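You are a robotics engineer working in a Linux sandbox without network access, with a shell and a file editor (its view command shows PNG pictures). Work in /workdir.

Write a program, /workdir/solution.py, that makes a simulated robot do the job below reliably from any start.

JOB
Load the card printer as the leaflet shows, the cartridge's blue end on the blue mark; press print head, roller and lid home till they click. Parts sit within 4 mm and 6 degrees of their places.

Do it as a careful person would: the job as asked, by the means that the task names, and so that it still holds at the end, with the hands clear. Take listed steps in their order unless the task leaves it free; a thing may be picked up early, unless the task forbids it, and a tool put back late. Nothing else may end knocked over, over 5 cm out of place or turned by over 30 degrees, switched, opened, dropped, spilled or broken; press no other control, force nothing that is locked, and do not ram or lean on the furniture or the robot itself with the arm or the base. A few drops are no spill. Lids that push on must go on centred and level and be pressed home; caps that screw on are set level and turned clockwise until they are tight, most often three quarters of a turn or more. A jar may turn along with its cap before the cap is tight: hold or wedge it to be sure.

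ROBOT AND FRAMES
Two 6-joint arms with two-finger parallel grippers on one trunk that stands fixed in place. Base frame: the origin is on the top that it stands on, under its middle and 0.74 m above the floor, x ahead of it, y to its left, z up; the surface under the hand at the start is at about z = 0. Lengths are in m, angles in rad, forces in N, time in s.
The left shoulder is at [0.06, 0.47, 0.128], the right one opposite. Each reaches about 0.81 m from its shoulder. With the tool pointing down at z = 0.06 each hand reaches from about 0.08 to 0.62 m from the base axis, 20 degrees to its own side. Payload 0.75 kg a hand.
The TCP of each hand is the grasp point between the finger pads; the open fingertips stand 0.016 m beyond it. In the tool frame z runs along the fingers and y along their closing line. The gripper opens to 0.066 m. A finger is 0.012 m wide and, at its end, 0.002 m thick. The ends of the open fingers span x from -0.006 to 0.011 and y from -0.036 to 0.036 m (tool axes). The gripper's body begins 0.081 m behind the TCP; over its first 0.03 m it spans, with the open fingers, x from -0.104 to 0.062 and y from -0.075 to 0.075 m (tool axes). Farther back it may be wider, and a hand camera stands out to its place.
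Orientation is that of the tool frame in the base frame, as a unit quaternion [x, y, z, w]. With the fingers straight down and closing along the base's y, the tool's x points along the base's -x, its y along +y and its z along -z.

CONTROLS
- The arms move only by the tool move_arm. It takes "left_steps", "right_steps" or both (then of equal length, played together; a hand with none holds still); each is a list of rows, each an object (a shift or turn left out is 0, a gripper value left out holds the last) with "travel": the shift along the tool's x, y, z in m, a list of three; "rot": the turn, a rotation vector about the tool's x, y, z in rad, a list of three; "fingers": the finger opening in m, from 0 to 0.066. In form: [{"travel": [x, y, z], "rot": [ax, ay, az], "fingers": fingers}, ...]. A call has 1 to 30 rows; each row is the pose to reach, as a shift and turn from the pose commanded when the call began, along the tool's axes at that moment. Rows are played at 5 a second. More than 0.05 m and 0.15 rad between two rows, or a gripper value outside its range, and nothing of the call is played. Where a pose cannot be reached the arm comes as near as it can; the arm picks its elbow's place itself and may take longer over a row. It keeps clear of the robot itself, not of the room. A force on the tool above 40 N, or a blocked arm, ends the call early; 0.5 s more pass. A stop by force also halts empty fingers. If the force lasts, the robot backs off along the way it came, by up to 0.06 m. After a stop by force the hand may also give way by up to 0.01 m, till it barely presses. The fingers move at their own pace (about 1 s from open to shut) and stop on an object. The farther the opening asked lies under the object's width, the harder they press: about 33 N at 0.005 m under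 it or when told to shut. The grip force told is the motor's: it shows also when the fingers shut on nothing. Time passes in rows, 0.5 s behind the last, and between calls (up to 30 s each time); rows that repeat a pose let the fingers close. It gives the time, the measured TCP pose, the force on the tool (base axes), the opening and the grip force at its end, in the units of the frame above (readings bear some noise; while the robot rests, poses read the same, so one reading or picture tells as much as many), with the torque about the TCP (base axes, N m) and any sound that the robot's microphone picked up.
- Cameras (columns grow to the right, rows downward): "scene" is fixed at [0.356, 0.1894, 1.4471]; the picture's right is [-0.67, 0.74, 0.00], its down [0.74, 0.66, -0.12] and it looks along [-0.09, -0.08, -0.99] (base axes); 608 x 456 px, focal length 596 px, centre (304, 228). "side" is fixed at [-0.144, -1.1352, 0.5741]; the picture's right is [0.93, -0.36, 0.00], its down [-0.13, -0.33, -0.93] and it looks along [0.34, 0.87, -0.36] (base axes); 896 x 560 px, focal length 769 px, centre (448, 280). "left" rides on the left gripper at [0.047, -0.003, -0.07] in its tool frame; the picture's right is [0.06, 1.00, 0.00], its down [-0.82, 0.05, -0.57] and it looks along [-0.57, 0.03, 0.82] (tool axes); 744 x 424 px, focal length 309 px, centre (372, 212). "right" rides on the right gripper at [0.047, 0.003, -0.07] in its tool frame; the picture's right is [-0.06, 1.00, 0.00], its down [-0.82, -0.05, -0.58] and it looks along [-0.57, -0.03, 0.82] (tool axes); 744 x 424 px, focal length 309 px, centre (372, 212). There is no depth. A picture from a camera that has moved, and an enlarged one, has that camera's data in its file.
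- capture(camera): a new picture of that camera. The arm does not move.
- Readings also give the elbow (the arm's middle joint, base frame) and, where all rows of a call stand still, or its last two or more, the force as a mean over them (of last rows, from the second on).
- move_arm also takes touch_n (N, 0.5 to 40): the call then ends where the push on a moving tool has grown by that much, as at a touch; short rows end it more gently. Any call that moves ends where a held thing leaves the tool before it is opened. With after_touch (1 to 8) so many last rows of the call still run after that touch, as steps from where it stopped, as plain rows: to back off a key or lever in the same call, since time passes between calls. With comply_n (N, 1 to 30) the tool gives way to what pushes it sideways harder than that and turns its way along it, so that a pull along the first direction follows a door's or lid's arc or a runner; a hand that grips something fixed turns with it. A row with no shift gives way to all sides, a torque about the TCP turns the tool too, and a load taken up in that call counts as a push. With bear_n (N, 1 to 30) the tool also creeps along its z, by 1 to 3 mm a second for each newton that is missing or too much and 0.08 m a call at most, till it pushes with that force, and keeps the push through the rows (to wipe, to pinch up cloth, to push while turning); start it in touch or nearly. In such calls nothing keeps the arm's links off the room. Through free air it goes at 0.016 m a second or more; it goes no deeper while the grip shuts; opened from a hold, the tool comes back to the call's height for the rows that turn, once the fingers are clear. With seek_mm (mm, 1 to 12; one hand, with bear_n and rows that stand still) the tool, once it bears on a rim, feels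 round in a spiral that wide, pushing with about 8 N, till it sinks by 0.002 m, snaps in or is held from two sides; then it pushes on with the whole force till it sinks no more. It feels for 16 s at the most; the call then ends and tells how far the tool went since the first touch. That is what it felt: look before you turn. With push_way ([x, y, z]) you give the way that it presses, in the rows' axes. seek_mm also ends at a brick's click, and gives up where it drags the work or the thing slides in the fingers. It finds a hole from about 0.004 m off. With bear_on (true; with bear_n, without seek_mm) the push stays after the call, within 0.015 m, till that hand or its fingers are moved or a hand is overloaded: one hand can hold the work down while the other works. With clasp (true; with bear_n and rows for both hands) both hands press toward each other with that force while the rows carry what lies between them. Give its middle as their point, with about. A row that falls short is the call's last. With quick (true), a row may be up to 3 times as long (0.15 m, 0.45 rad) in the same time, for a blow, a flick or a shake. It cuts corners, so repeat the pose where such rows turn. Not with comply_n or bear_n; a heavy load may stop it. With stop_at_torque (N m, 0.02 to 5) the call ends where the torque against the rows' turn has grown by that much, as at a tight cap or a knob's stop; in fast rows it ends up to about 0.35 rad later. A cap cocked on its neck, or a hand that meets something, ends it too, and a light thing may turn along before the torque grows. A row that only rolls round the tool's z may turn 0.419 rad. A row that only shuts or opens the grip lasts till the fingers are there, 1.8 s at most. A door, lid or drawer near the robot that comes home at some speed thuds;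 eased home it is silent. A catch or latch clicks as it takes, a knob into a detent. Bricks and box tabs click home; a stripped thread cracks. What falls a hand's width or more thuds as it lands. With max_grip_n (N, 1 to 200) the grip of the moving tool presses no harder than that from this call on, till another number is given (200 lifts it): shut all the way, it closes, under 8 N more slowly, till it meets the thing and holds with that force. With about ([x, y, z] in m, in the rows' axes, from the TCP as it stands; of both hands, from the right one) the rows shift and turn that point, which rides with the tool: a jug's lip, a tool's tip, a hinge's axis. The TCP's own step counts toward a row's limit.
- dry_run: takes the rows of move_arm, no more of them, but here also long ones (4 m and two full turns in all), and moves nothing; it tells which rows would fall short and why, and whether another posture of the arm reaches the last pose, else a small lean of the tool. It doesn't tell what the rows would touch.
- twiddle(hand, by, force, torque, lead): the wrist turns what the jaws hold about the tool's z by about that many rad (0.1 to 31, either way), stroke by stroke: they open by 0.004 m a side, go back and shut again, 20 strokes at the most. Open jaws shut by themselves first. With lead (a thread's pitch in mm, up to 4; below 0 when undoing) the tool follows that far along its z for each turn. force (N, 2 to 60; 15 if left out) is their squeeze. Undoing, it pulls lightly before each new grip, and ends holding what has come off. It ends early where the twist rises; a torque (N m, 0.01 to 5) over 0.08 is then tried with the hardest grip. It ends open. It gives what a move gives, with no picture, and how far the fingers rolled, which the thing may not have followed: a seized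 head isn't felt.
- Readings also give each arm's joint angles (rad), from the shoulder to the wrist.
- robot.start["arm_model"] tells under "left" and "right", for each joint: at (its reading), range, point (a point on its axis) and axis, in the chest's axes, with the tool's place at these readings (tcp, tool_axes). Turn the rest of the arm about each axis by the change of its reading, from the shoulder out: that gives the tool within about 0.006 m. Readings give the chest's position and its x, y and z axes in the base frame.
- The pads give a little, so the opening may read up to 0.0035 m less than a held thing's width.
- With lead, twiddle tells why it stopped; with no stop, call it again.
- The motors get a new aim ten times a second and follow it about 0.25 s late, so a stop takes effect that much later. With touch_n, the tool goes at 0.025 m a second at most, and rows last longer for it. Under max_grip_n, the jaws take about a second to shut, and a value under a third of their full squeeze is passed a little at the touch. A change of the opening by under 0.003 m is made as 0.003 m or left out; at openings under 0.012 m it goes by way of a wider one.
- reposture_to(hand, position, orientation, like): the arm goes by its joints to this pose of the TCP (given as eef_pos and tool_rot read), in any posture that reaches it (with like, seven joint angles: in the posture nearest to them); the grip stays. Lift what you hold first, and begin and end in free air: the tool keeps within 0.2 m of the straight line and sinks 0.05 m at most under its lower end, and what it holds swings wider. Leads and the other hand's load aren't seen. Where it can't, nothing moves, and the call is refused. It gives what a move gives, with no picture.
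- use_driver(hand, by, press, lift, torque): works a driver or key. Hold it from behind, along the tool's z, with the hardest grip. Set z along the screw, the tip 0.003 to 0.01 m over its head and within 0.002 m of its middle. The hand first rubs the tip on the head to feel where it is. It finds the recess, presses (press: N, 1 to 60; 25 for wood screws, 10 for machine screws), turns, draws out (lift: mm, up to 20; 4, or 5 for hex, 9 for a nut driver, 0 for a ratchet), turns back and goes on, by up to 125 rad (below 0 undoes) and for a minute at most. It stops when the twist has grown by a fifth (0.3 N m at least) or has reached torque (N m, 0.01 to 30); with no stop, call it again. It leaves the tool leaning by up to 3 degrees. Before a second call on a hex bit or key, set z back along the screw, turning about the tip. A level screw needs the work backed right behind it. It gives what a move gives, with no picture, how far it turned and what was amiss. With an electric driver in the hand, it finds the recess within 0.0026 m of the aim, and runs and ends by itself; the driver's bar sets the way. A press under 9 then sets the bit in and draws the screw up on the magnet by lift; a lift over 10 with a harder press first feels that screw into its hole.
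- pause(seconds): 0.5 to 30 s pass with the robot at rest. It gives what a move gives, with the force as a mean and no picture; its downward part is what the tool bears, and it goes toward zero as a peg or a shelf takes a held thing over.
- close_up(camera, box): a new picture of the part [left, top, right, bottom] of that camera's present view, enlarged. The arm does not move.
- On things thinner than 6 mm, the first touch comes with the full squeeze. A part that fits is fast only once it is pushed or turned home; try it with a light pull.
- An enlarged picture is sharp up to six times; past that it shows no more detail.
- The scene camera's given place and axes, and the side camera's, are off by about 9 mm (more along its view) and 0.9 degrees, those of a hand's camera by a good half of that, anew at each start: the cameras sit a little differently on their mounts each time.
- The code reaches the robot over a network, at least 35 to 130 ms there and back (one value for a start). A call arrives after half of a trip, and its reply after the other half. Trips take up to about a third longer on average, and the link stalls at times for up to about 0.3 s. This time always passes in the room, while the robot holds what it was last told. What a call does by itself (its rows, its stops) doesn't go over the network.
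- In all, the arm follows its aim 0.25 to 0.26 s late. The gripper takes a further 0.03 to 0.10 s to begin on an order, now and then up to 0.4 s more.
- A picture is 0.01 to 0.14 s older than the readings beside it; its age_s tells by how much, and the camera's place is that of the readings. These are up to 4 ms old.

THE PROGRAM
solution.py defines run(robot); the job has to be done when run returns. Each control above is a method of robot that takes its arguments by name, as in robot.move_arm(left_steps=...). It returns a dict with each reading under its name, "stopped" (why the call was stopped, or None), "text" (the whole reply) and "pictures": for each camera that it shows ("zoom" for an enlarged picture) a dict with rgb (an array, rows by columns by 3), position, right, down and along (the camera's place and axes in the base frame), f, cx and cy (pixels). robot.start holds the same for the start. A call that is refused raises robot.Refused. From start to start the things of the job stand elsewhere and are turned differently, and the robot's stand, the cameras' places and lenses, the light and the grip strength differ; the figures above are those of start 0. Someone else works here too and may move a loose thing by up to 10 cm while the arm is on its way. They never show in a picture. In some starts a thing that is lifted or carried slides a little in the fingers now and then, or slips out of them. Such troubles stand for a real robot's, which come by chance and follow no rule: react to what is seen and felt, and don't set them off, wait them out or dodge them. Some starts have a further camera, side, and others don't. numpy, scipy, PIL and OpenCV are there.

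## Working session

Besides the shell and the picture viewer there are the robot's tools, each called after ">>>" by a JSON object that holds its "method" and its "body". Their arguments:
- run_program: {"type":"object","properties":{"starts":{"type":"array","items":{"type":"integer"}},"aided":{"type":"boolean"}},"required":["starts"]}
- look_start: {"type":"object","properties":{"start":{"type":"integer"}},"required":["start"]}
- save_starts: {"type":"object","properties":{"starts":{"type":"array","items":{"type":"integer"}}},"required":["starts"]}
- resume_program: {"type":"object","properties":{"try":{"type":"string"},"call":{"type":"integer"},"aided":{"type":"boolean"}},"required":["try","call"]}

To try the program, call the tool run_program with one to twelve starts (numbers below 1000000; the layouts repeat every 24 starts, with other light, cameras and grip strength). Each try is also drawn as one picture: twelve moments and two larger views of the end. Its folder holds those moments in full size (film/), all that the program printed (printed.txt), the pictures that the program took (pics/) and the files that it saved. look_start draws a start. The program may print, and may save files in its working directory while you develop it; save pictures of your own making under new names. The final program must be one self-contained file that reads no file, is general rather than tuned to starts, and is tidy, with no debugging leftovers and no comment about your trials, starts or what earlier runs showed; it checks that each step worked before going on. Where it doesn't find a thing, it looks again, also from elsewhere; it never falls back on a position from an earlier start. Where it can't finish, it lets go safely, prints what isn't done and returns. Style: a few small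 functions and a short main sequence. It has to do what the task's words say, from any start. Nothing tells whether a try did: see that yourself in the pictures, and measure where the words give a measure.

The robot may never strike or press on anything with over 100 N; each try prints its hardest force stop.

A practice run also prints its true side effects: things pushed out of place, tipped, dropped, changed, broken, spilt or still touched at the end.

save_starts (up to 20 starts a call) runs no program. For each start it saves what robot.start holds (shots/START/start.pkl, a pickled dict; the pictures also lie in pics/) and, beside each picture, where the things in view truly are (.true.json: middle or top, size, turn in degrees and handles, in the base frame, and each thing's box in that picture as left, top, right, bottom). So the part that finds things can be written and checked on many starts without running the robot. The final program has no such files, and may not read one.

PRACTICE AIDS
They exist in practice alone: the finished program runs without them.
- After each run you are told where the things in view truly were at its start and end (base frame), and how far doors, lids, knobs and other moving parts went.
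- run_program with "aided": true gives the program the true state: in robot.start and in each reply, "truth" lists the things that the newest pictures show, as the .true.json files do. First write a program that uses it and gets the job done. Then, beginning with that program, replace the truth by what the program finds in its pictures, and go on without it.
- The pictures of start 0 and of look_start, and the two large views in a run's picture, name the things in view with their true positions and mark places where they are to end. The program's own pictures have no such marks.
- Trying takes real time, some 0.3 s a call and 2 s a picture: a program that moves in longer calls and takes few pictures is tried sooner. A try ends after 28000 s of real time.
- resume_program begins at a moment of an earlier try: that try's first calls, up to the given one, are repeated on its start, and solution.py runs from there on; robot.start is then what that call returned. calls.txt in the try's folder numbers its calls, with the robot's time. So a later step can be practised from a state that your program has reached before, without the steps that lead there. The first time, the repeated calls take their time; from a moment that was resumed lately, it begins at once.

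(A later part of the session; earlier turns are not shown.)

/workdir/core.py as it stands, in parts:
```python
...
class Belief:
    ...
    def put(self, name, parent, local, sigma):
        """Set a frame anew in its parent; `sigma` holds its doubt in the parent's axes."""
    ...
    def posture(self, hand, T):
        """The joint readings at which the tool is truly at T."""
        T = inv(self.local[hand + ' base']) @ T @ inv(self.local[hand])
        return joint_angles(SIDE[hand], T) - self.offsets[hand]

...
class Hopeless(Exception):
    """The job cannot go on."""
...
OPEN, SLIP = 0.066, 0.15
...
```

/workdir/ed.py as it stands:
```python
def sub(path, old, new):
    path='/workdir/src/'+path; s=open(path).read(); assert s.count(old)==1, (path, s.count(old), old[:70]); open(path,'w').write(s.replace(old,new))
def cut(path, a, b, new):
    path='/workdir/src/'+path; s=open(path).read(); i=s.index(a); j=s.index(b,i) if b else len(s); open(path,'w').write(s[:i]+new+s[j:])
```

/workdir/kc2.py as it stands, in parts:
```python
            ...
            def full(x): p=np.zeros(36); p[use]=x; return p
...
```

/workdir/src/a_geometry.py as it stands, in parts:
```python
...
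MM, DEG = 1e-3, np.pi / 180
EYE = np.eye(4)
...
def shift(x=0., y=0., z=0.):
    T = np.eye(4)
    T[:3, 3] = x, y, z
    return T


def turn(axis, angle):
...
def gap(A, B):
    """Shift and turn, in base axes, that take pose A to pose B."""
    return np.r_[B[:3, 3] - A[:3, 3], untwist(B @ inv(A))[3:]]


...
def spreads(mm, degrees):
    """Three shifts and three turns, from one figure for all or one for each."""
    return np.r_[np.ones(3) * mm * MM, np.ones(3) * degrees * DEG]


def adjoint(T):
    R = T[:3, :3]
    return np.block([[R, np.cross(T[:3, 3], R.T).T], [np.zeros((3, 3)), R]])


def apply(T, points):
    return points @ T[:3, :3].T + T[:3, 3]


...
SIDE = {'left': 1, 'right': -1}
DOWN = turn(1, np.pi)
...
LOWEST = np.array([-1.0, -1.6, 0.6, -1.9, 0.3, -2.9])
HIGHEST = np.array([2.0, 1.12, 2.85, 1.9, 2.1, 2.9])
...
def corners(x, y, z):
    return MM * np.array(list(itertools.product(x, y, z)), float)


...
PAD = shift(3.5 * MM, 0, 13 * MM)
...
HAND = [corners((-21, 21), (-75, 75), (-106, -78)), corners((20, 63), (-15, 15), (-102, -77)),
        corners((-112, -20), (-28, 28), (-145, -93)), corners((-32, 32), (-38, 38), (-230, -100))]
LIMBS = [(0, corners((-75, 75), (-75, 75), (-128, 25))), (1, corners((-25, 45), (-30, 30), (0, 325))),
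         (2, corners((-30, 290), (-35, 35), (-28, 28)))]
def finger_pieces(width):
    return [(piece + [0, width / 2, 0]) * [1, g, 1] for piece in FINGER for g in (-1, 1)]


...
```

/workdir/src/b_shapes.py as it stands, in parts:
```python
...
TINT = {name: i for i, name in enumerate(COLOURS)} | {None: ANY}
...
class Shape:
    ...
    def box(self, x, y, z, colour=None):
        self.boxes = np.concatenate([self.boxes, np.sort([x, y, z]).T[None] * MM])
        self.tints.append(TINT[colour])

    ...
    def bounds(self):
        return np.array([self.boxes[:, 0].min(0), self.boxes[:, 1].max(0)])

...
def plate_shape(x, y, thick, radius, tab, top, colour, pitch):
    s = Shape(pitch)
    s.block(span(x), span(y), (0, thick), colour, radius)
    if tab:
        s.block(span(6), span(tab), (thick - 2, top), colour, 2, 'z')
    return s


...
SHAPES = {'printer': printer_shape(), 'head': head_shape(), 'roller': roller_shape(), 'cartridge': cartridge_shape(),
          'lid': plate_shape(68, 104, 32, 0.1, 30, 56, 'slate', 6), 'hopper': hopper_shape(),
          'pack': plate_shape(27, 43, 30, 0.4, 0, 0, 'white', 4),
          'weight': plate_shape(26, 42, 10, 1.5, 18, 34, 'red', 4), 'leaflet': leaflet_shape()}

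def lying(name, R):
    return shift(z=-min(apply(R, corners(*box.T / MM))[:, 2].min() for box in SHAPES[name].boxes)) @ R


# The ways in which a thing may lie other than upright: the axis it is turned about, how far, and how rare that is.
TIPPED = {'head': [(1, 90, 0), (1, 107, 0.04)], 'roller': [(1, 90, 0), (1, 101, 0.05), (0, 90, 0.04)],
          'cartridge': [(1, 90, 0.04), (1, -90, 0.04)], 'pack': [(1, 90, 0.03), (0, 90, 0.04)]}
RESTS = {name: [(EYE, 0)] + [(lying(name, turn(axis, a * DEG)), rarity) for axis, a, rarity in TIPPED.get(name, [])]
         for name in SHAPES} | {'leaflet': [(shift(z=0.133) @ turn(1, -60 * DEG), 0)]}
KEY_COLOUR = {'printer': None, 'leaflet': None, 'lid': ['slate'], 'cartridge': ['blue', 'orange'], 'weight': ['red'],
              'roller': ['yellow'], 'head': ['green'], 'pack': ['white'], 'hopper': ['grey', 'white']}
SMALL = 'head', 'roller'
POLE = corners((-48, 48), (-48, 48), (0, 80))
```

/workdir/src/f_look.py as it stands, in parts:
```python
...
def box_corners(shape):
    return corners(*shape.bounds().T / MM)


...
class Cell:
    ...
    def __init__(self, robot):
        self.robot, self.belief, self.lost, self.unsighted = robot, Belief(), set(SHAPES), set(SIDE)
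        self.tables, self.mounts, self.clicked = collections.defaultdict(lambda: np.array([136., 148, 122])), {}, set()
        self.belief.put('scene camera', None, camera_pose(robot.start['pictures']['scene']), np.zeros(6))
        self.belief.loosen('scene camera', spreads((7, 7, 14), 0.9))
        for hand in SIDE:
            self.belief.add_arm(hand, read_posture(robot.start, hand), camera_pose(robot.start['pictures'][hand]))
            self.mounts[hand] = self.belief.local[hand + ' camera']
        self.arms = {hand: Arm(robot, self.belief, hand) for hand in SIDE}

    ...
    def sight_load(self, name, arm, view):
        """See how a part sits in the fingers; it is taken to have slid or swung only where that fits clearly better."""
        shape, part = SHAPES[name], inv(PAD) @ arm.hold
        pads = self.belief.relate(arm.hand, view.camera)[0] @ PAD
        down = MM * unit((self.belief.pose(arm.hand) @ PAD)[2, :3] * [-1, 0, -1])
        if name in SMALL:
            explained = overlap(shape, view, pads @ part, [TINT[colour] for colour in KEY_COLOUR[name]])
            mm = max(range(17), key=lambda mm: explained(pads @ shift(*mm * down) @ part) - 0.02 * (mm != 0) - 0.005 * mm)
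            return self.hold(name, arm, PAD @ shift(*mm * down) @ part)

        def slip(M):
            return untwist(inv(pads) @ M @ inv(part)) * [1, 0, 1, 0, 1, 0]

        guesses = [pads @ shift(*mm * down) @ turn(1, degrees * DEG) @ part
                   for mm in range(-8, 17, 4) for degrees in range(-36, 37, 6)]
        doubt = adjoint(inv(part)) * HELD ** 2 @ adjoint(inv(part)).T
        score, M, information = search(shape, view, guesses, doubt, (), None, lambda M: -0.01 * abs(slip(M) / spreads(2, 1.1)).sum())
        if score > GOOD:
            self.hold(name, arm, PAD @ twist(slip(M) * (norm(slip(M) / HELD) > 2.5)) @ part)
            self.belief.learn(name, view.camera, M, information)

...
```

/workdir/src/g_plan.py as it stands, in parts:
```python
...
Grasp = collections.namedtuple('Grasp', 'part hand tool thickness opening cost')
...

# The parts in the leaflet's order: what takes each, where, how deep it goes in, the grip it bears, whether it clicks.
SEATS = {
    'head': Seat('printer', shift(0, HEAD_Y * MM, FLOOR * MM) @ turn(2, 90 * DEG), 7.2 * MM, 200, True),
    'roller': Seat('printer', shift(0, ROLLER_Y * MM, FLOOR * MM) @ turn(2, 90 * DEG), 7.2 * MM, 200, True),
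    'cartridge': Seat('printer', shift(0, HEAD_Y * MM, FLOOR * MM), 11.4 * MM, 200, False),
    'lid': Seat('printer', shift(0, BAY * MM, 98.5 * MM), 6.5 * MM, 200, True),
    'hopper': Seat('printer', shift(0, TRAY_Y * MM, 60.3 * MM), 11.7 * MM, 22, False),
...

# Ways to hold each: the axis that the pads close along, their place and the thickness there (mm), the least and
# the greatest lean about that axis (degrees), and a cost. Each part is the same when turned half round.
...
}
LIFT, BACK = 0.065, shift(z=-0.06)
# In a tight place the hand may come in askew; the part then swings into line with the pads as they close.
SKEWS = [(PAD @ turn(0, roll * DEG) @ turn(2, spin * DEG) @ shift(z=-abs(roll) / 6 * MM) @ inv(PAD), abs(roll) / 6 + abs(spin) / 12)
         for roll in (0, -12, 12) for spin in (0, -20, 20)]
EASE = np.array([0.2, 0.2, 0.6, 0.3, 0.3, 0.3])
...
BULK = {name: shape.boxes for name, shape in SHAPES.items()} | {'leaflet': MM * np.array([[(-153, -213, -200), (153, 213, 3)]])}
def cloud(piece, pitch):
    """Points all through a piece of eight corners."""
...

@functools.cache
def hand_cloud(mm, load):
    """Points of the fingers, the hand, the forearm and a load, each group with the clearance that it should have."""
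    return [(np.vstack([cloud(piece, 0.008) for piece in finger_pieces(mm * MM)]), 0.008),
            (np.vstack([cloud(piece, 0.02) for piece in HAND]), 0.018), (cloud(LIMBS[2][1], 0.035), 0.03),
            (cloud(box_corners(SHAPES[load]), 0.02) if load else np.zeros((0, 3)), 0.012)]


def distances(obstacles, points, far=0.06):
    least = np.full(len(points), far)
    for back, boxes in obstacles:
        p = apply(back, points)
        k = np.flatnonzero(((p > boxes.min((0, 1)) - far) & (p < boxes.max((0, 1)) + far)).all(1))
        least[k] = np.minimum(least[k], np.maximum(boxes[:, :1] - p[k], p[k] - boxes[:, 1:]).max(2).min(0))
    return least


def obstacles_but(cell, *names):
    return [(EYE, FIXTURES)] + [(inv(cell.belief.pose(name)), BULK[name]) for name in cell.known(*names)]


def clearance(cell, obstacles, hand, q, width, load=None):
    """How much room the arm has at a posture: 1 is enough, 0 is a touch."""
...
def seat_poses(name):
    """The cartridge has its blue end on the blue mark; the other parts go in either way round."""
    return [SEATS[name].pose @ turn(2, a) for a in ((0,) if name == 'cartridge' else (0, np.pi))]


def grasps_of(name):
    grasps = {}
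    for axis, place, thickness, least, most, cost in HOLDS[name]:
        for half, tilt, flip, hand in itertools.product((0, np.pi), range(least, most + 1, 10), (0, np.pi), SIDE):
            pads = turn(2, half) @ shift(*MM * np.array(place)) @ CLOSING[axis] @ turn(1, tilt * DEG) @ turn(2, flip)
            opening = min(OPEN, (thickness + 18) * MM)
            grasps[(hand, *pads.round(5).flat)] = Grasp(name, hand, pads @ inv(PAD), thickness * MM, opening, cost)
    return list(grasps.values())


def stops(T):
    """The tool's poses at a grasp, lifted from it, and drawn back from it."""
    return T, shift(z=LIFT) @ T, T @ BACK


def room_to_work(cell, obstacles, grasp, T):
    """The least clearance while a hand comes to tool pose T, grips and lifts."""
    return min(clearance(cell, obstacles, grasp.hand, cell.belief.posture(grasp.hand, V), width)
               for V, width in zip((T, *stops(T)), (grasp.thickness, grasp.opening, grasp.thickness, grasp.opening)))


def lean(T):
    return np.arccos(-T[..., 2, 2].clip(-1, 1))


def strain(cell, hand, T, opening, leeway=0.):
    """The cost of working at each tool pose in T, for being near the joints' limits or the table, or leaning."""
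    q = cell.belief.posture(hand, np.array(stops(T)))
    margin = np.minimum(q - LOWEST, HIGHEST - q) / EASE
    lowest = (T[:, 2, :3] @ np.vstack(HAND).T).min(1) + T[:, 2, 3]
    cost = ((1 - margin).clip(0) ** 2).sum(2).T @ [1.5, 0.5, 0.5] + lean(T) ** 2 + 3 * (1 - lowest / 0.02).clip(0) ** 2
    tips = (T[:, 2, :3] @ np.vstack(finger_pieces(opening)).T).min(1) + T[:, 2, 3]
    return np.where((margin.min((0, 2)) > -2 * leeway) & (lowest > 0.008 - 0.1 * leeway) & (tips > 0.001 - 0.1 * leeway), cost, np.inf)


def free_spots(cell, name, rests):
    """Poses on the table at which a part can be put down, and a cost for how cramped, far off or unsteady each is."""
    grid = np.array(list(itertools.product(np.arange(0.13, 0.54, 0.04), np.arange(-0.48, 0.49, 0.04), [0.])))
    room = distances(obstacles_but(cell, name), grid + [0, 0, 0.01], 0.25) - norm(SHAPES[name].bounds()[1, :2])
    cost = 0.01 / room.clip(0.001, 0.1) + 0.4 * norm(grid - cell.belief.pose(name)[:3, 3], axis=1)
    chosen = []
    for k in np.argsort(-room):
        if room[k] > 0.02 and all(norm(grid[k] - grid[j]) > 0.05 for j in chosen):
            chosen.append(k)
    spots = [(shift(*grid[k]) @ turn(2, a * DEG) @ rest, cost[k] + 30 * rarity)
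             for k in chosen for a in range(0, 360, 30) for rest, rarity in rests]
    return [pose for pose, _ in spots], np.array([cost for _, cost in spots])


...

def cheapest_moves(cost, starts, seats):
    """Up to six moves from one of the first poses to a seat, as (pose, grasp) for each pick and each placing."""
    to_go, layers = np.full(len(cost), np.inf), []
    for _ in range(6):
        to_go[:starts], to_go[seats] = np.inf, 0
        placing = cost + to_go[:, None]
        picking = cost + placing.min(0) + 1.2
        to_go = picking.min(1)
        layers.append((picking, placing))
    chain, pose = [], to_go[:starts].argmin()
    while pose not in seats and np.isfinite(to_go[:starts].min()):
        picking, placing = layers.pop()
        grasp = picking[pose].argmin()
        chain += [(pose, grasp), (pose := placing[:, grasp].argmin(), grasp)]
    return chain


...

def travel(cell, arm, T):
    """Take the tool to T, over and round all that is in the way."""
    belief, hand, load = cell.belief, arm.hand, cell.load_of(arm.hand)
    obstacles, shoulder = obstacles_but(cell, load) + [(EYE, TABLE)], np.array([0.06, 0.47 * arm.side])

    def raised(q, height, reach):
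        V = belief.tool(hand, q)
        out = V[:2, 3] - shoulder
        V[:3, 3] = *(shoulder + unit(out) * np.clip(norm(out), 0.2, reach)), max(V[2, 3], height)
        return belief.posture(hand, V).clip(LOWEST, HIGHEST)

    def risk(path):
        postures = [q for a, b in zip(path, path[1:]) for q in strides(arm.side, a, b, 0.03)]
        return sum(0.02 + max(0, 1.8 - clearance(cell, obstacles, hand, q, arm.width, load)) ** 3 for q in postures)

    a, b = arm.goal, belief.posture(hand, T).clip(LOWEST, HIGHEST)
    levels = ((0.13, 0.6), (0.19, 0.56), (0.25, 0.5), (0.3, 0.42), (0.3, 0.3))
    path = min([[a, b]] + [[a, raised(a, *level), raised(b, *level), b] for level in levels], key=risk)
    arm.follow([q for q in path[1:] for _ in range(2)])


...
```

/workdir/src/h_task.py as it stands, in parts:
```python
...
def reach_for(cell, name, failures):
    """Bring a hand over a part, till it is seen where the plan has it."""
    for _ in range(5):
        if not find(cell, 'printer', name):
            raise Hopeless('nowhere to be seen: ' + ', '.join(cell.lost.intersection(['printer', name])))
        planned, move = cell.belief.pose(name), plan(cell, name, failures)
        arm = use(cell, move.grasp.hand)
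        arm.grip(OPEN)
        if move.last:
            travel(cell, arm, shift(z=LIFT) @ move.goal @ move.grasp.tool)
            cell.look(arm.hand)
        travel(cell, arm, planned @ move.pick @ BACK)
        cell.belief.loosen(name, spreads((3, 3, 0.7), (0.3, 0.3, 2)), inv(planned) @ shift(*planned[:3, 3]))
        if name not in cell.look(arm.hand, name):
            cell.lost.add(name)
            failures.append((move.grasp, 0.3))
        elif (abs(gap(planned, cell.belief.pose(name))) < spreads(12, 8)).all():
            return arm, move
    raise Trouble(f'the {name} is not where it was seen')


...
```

```bash
cd /workdir && cp -r src src_pre7 && cat > e1.py <<'EOF'
from ed import *
cut('b_shapes.py',"def lying",None,'''def lying(name, R):
    return shift(z=-min(apply(R, corners(*box.T / MM))[:, 2].min() for box in SHAPES[name].boxes)) @ R


# How a part may rest other than upright: the axis that it is turned about, by how much, and how rare that is.
USUAL, STEADY, SHAKY, LEANING = 0.03, 0.04, 0.06, 0.08
TIPPED = {'head': [(1, 90, 0), (1, 107, USUAL), (0, 90, SHAKY), (0, 133, SHAKY), (0, 180, SHAKY)],
          'roller': [(1, 90, 0), (1, 100, SHAKY), (0, 90, STEADY), (0, 131, SHAKY), (0, 180, SHAKY)],
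          'cartridge': [(axis, g * a, rarity) for g in (-1, 1)
                        for axis, a, rarity in ((1, 90, STEADY), (0, 90, STEADY), (1, 135, SHAKY), (0, 158, SHAKY))],
          'hopper': [(1, 90, STEADY), (0, 90, STEADY), (0, 180, SHAKY)], 'pack': [(1, 90, STEADY), (0, 90, STEADY)],
          'weight': [(1, 130, STEADY), (0, 135, STEADY), (1, 90, SHAKY), (0, 90, SHAKY), (0, 180, SHAKY)]}
RESTS = {name: [(EYE, 0)] + [(lying(name, turn(axis, a * DEG)), rarity) for axis, a, rarity in TIPPED.get(name, [])]
         for name in SHAPES} | {'leaflet': [(shift(z=0.133) @ turn(1, -60 * DEG), 0)]}
KEY_COLOUR = {'printer': [], 'leaflet': [], 'lid': ['slate'], 'cartridge': ['blue', 'orange'], 'weight': ['red'],
              'roller': ['yellow'], 'head': ['green'], 'pack': ['white'], 'hopper': ['grey', 'white']}
KEY_TINTS = {name: [TINT[colour] for colour in colours] for name, colours in KEY_COLOUR.items()}
SMALL = 'head', 'roller'
POLE = plate_shape(48, 48, 80, 0, 0, 0, None, 50)
''')
cut('g_plan.py',"Grasp = ","# The parts in",'''Grasp = collections.namedtuple('Grasp', 'part hand tool thickness opening cost skews')
Move = collections.namedtuple('Move', 'grasp pick goal last')
Seat = collections.namedtuple('Seat', 'holder pose depth grip clicks')

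''')
cut('g_plan.py',"# Ways to hold each","LIFT, BACK",'''# Where each can be held: the axis that the pads close along, their place and the thickness there (mm), and a cost.
CLOSING = {'x': turn(2, 90 * DEG) @ DOWN, 'y': DOWN, 'z': turn(0, -90 * DEG) @ DOWN}
HANDLES = {
    'head': [('x', (0, 0, 17), 12, 0), ('x', (0, 0, 22), 12, 0.4), ('y', (0, 0, 23.5), 28, 0.2), ('y', (0, 0, 27), 28, 0.7),
             ('z', (0, 0, 14.5), 29, 0.2), ('z', (0, 27, 7.1), 14.2, 0.8), ('y', (0, 0, 4.5), 60, 1.5), ('x', (0, 20, 4.5), 24, 1)],
    'roller': [('x', (0, 0, 30), 12, 0), ('x', (0, 0, 35), 12, 0.3), ('y', (0, 0, 31), 28, 0), ('y', (0, 0, 35), 28, 0.15),
               ('y', (0, 0, 39), 28, 0.4), ('x', (0, 29, 17), 20, 1.2), ('x', (0, 31, 8), 20, 1.5)],
    'cartridge': [('y', (0, 0, 49), 12, 0), ('x', (0, 0, 49), 34, 0), ('y', (0, 0, 54), 12, 0.3), ('x', (0, 0, 54), 34, 0.3),
                  ('x', (36.5, 0, 6), 3, 1.5), ('z', (34, 45, 20.5), 41, 2)],
    'lid': [('x', (0, 0, 40), 12, 0), ('x', (0, 0, 45), 12, 0.3)],
    'hopper': [('y', (0, 45.5, 39), 3, 0), ('y', (10, 45.5, 44), 3, 0.5), ('x', (29.5, 31, 44), 3, 1), ('z', (21, 0, 1.5), 3, 1),
               ('x', (0, 35, 12), 62, 2.5)],
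    'pack': [('x', (0, 0, 17), 54, 0), ('x', (0, 28, 16), 54, 1), ('z', (16, 0, 15), 30, 0.7), ('z', (15, 30, 15), 30, 1)],
    'weight': [('x', (0, 0, 19), 12, 0), ('y', (0, 0, 19), 36, 0), ('x', (0, 8, 24), 12, 0.4), ('y', (0, 0, 24), 36, 0.3),
               ('y', (0, 0, 29), 36, 0.7), ('x', (0, 32, 5), 52, 1), ('z', (18, 0, 5), 10, 1), ('z', (0, 33, 5), 10, 1.2)],
}
''')
cut('g_plan.py',"@functools.cache\ndef hand_cloud","def distances",'''@functools.cache
def hand_cloud(mm, load=None, pitch=0.008):
    """Points of the fingers, the hand, the forearm and a load, each group with the clearance that it should have."""
    return [(np.vstack([cloud(piece, pitch) for piece in finger_pieces(mm * MM)]), 0.008),
            (np.vstack([cloud(piece, 0.02) for piece in HAND]), 0.018), (cloud(LIMBS[2][1], 0.035), 0.03),
            (cloud(box_corners(SHAPES[load]), 0.02) if load else np.zeros((0, 3)), 0.012)]


''')
cut('g_plan.py',"def grasps_of","def stops",'''@functools.cache
def grasps_of(name):
    """All ways to take a part by a handle without touching the rest of it. Each part is the same turned half round."""
    grasps = {}
    for axis, (x, y, z), thickness, cost in HANDLES[name]:
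        opening = min(round(OPEN / MM), thickness + 18)
        margin = min(2.5, (opening - thickness) / 2)

        def clear(T, *widths):
            return all(distances([(T, BULK[name])], points, 0.003).min() > (margin - 0.6) * MM
                       for mm in widths for points, _ in hand_cloud(mm, None, 0.004)[:2])

        for side, tilt, flip in itertools.product({y, -y} if x else {y}, range(0, 360, 10), (0, np.pi)):
            tool = shift(x * MM, side * MM, z * MM) @ CLOSING[axis] @ turn(1, tilt * DEG) @ turn(2, flip) @ inv(PAD)
            if clear(tool, opening, (opening + thickness) / 2 + margin, thickness + 2 * margin):
                skews = [extra if clear(tool @ skew, opening) else np.inf for skew, extra in SKEWS]
                for T, hand in itertools.product((tool, turn(2, np.pi) @ tool), SIDE):
                    grasps[(hand, *T.round(5).flat)] = Grasp(name, hand, T, thickness * MM, opening * MM, cost, skews)
    return list(grasps.values())


''')
cut('g_plan.py',"def strain","def free_spots",'''def strain(cell, hand, T, opening, leeway=0.):
    """The cost of working at each tool pose in T, for being near the joints' limits or the table, or leaning."""
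    cost, k = np.full(len(T), np.inf), np.flatnonzero(lean(T) < (75 + 100 * leeway) * DEG)
    body, tips = ((T[k, 2, :3] @ np.vstack(pieces).T).min(1) + T[k, 2, 3] + 0.1 * leeway
                  for pieces in (HAND, finger_pieces(opening)))
    k, body = k[(body > 0.008) & (tips > 0.001)], body[(body > 0.008) & (tips > 0.001)]
    q = cell.belief.posture(hand, np.array(stops(T[k])))
    margin = np.minimum(q - LOWEST, HIGHEST - q) / EASE
    cost[k] = ((1 - margin).clip(0) ** 2).sum(2).T @ [1.5, 0.5, 0.5] + lean(T[k]) ** 2 + 3 * (1 - body / 0.02).clip(0) ** 2
    cost[k[margin.min((0, 2)) < -2 * leeway]] = np.inf
    return cost


''')
cut('g_plan.py',"def cheapest_moves","def travel",'''def teetering(name):
    """Poses on an edge from which a part drops upright when it is let go."""
    size = SHAPES[name].bounds()[1]
    return [(lying(name, turn(axis, share * np.arctan2(size[1 - axis], 0.4 * size[2]))), share / 10)
            for axis in (0, 1) for share in (0.35, 0.65)]


def cheapest_moves(cost, final):
    """The cheapest chain of (pose, grasp) for picks and placings, from a first pose to one with a final cost.

    Also gives for each first pose and grasp the cost of the best chain that begins so.
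    """
    n, to_go, before = len(SKEWS), final, None
    while not np.array_equal(to_go, before):
        placed = (cost[n:] + to_go[n:, None]).min(0) + 1.5
        before, to_go = to_go, np.minimum(final, (cost + placed).min(1))
    chain, pose = [], to_go[:n].argmin()
    while to_go[pose] < final[pose]:
        grasp = (cost[pose] + placed).argmin()
        chain += [(pose, grasp), (pose := n + (cost[n:, grasp] + to_go[n:]).argmin(), grasp)]
    return chain, cost[:n] + placed


def plan(cell, name, failures):
    """How to take a part, and where to put it next: its seat, or a spot from which that can be reached."""
    here, grasps, obstacles, n = cell.belief.pose(name), grasps_of(name), obstacles_but(cell, name), len(SKEWS)
    seats = [cell.belief.pose(SEATS[name].holder) @ pose for pose in seat_poses(name)]
    spots, spot_costs = free_spots(cell, name, [rest for rest in RESTS[name] if rest[1] <= STEADY * (here[2, 2] < 0.9)])
    edges, edge_costs = free_spots(cell, name, teetering(name) if name in cell.dropped and here[2, 2] < 0.9 else [])
    poses, ends = np.array([here] * n + seats + spots + edges), n + np.arange(len(seats))
    final = np.float32([np.inf] * n + [0] * len(seats) + [np.inf] * len(spots) + [7] * len(edges))

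    def tools(grasp):
        T = poses @ grasp.tool
        T[:n] @= np.array([skew for skew, _ in SKEWS])
        return T

    def costs(grasp):
        T = tools(grasp)
        blame = sum(blame for failed, blame in failures if failed.hand == grasp.hand and near(failed.tool, grasp.tool, 3, 15))
        cost = strain(cell, grasp.hand, T, grasp.opening) + grasp.cost / 2 + blame
        cost[ends] = 2 * cost[ends] + (lean(T[ends]) / (32 * DEG)) ** 4
        return np.float32(cost + np.r_[grasp.skews, [0] * len(seats), spot_costs, edge_costs])

    cost, checked = np.array([costs(grasp) for grasp in grasps]).T, set()
    while True:
        chain, totals = cheapest_moves(cost, final)
        if checked.issuperset(chain):
            break
        firsts = [divmod(k, len(grasps)) for k in np.argsort(totals, axis=None)[:12 + len(checked)] if totals.flat[k] < np.inf]
        for pose, k in set(chain + firsts) - checked:
            room = room_to_work(cell, obstacles, grasps[k], tools(grasps[k])[pose])
            cost[pose, k] += 3 * max(0, 1 - room) ** 2 if room > 0.25 else np.inf
            checked.add((pose, k))
    if not chain:
        raise Hopeless(f'no hand can move the {name}')
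    (start, k), (goal, _) = chain[:2]
    return Move(grasps[k], grasps[k].tool @ SKEWS[start][0], poses[goal], goal in ends)


''')
sub('a_geometry.py',"def adjoint",'''def near(A, B, mm, degrees):
    return (abs(gap(A, B)) < spreads(mm, degrees)).all()


def adjoint''')
sub('h_task.py',"elif (abs(gap(planned, cell.belief.pose(name))) < spreads(12, 8)).all():","elif near(planned, cell.belief.pose(name), 12, 8):")
sub('f_look.py',"        self.belief.put('scene camera', None","        self.dropped = {}\n        self.belief.put('scene camera', None")
sub('f_look.py',"[TINT[colour] for colour in KEY_COLOUR[name]])\n            mm","KEY_TINTS[name])\n            mm")
EOF
python3 e1.py && python3 build.py && export OMP_NUM_THREADS=1 && python3 - <<'EOF'
from dev import *
for n in SEATS:
    t=time.time(); G=grasps_of(n); print(n,len(G),f'{time.time()-t:.1f}s')
    D=collections.defaultdict(list)
    for g in G:
        if g.hand=='left':
            P=g.tool@PAD; p=P[:3,3]*1e3
            if p[0]>-.1 and p[1]>-.1: D['xyz'[abs(P[:3,1]).argmax()],tuple(p.round(1).tolist())].append((round(float(lean(g.tool)/DEG)) if abs(P[2,1])<.5 else round(np.arctan2(-P[0,2],-P[1,2])/DEG),np.isfinite(g.skews).sum()))
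    for k,v in D.items(): print('   ',k,len(v),min(a for a,_ in v),max(a for a,_ in v),'skews',round(np.mean([b for _,b in v]),1))
EOF
```

```text
head 992 1.8s
    ('x', (0.0, 0.0, 17.0)) 22 0 50 skews 6.1
    ('x', (0.0, 0.0, 22.0)) 30 0 70 skews 7.9
    ('y', (0.0, 0.0, 23.5)) 34 0 80 skews 4.1
    ('y', (0.0, 0.0, 27.0)) 38 0 90 skews 5.6
    ('z', (0.0, 0.0, 14.5)) 72 -170 180 skews 8.2
    ('z', (0.0, 27.0, 7.1)) 42 -100 100 skews 7.9
    ('y', (0.0, 0.0, 4.5)) 72 0 180 skews 3.7
    ('x', (0.0, 20.0, 4.5)) 72 0 180 skews 8.4
roller 924 1.5s
    ('x', (0.0, 0.0, 30.0)) 30 0 70 skews 7.9
    ('x', (0.0, 0.0, 35.0)) 30 0 70 skews 9.0
    ('y', (0.0, 0.0, 31.0)) 34 0 80 skews 3.8
    ('y', (0.0, 0.0, 35.0)) 38 0 90 skews 6.3
    ('y', (0.0, 0.0, 39.0)) 42 0 100 skews 7.7
    ('x', (0.0, 29.0, 17.0)) 72 0 180 skews 7.8
    ('x', (0.0, 31.0, 8.0)) 72 0 180 skews 7.6
cartridge 680 2.2s
    ('y', (0.0, 0.0, 49.0)) 30 0 70 skews 7.4
    ('x', (0.0, 0.0, 49.0)) 30 0 70 skews 3.0
    ('y', (0.0, 0.0, 54.0)) 30 0 70 skews 8.7
    ('x', (0.0, 0.0, 54.0)) 30 0 70 skews 6.6
    ('x', (36.5, 0.0, 6.0)) 6 170 180 skews 7.0
    ('z', (34.0, 45.0, 20.5)) 52 -100 160 skews 6.9
lid 112 0.4s
    ('x', (0.0, 0.0, 40.0)) 28 0 70 skews 3.0
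    ('x', (0.0, 0.0, 45.0)) 28 0 70 skews 7.4
hopper 564 1.6s
    ('y', (0.0, 45.5, 39.0)) 10 0 20 skews 8.2
    ('y', (10.0, 45.5, 44.0)) 14 0 40 skews 7.7
    ('x', (29.5, 31.0, 44.0)) 12 0 50 skews 8.3
    ('z', (21.0, 0.0, 1.5)) 10 70 110 skews 8.2
    ('x', (0.0, 35.0, 12.0)) 69 0 180 skews 1.0
pack 1296 1.1s
    ('x', (0.0, 0.0, 17.0)) 72 0 180 skews 2.3
    ('x', (0.0, 28.0, 16.0)) 72 0 180 skews 3.3
    ('z', (16.0, 0.0, 15.0)) 72 -170 180 skews 5.7
    ('z', (15.0, 30.0, 15.0)) 72 -170 180 skews 5.8
weight 984 1.5s
    ('x', (0.0, 0.0, 19.0)) 30 0 70 skews 5.8
    ('y', (0.0, 0.0, 19.0)) 30 0 70 skews 2.9
    ('x', (0.0, 8.0, 24.0)) 32 0 80 skews 8.0
    ('y', (0.0, 0.0, 24.0)) 34 0 80 skews 6.2
    ('y', (0.0, 0.0, 29.0)) 38 0 90 skews 7.7
    ('x', (0.0, 32.0, 5.0)) 72 0 180 skews 7.3
    ('z', (18.0, 0.0, 5.0)) 34 10 170 skews 7.1
    ('z', (0.0, 33.0, 5.0)) 42 -100 100 skews 7.1
```

```bash
cd /workdir && ls && wc -l src/*.py && cat inject.json
```

```text
__pycache__
a.txt
b.txt
ba0.pkl
ba0.py
build.py
cal.py
cal2.py
cal_o.py
cal_p.py
calp.pkl
col.py
core.py
d1.pkl
d1.py
d2.py
dev.py
e1.py
ed.py
f1.py
g1.py
grip1.pkl
h1.py
h10.py
h2.pkl
h2.py
h3.py
h4.py
h5.pkl
h5.py
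h6.py
h7.py
h8.pkl
h8.py
h9.py
id1.py
id2.py
id3.py
id4.py
id5.py
id6.py
inject.json
k0.py
k1.py
k2.py
kc1.pkl
kc1.py
kc2.py
kc3.py
kc4.py
kin.py
lf.py
lib0.py
lst.py
m0.png
m1.png
mont.py
mv1.pkl
mv2.pkl
ov.py
p1.py
p2.py
parts1.pkl
pics
plot.py
probe_dry.py
runs
sh.sh
shots
solution.py
src
src_ok1
src_ok2
src_old1
src_pre6
src_pre7
start0
stub.py
t1.pkl
t1.py
t2.py
t3.py
t4.py
t5.py
t6.py
t7.py
t8.py
t9.py
v.png
v1.png
v2.png
vis.py
wrap.py
  147 src/a_geometry.py
  217 src/b_shapes.py
  218 src/c_vision.py
   90 src/d_belief.py
  107 src/e_arm.py
  207 src/f_look.py
  251 src/g_plan.py
  277 src/h_task.py
 1514 total
{"p":0.5,"max":1,"table":0.2,"seed":1,"go on":1}
```

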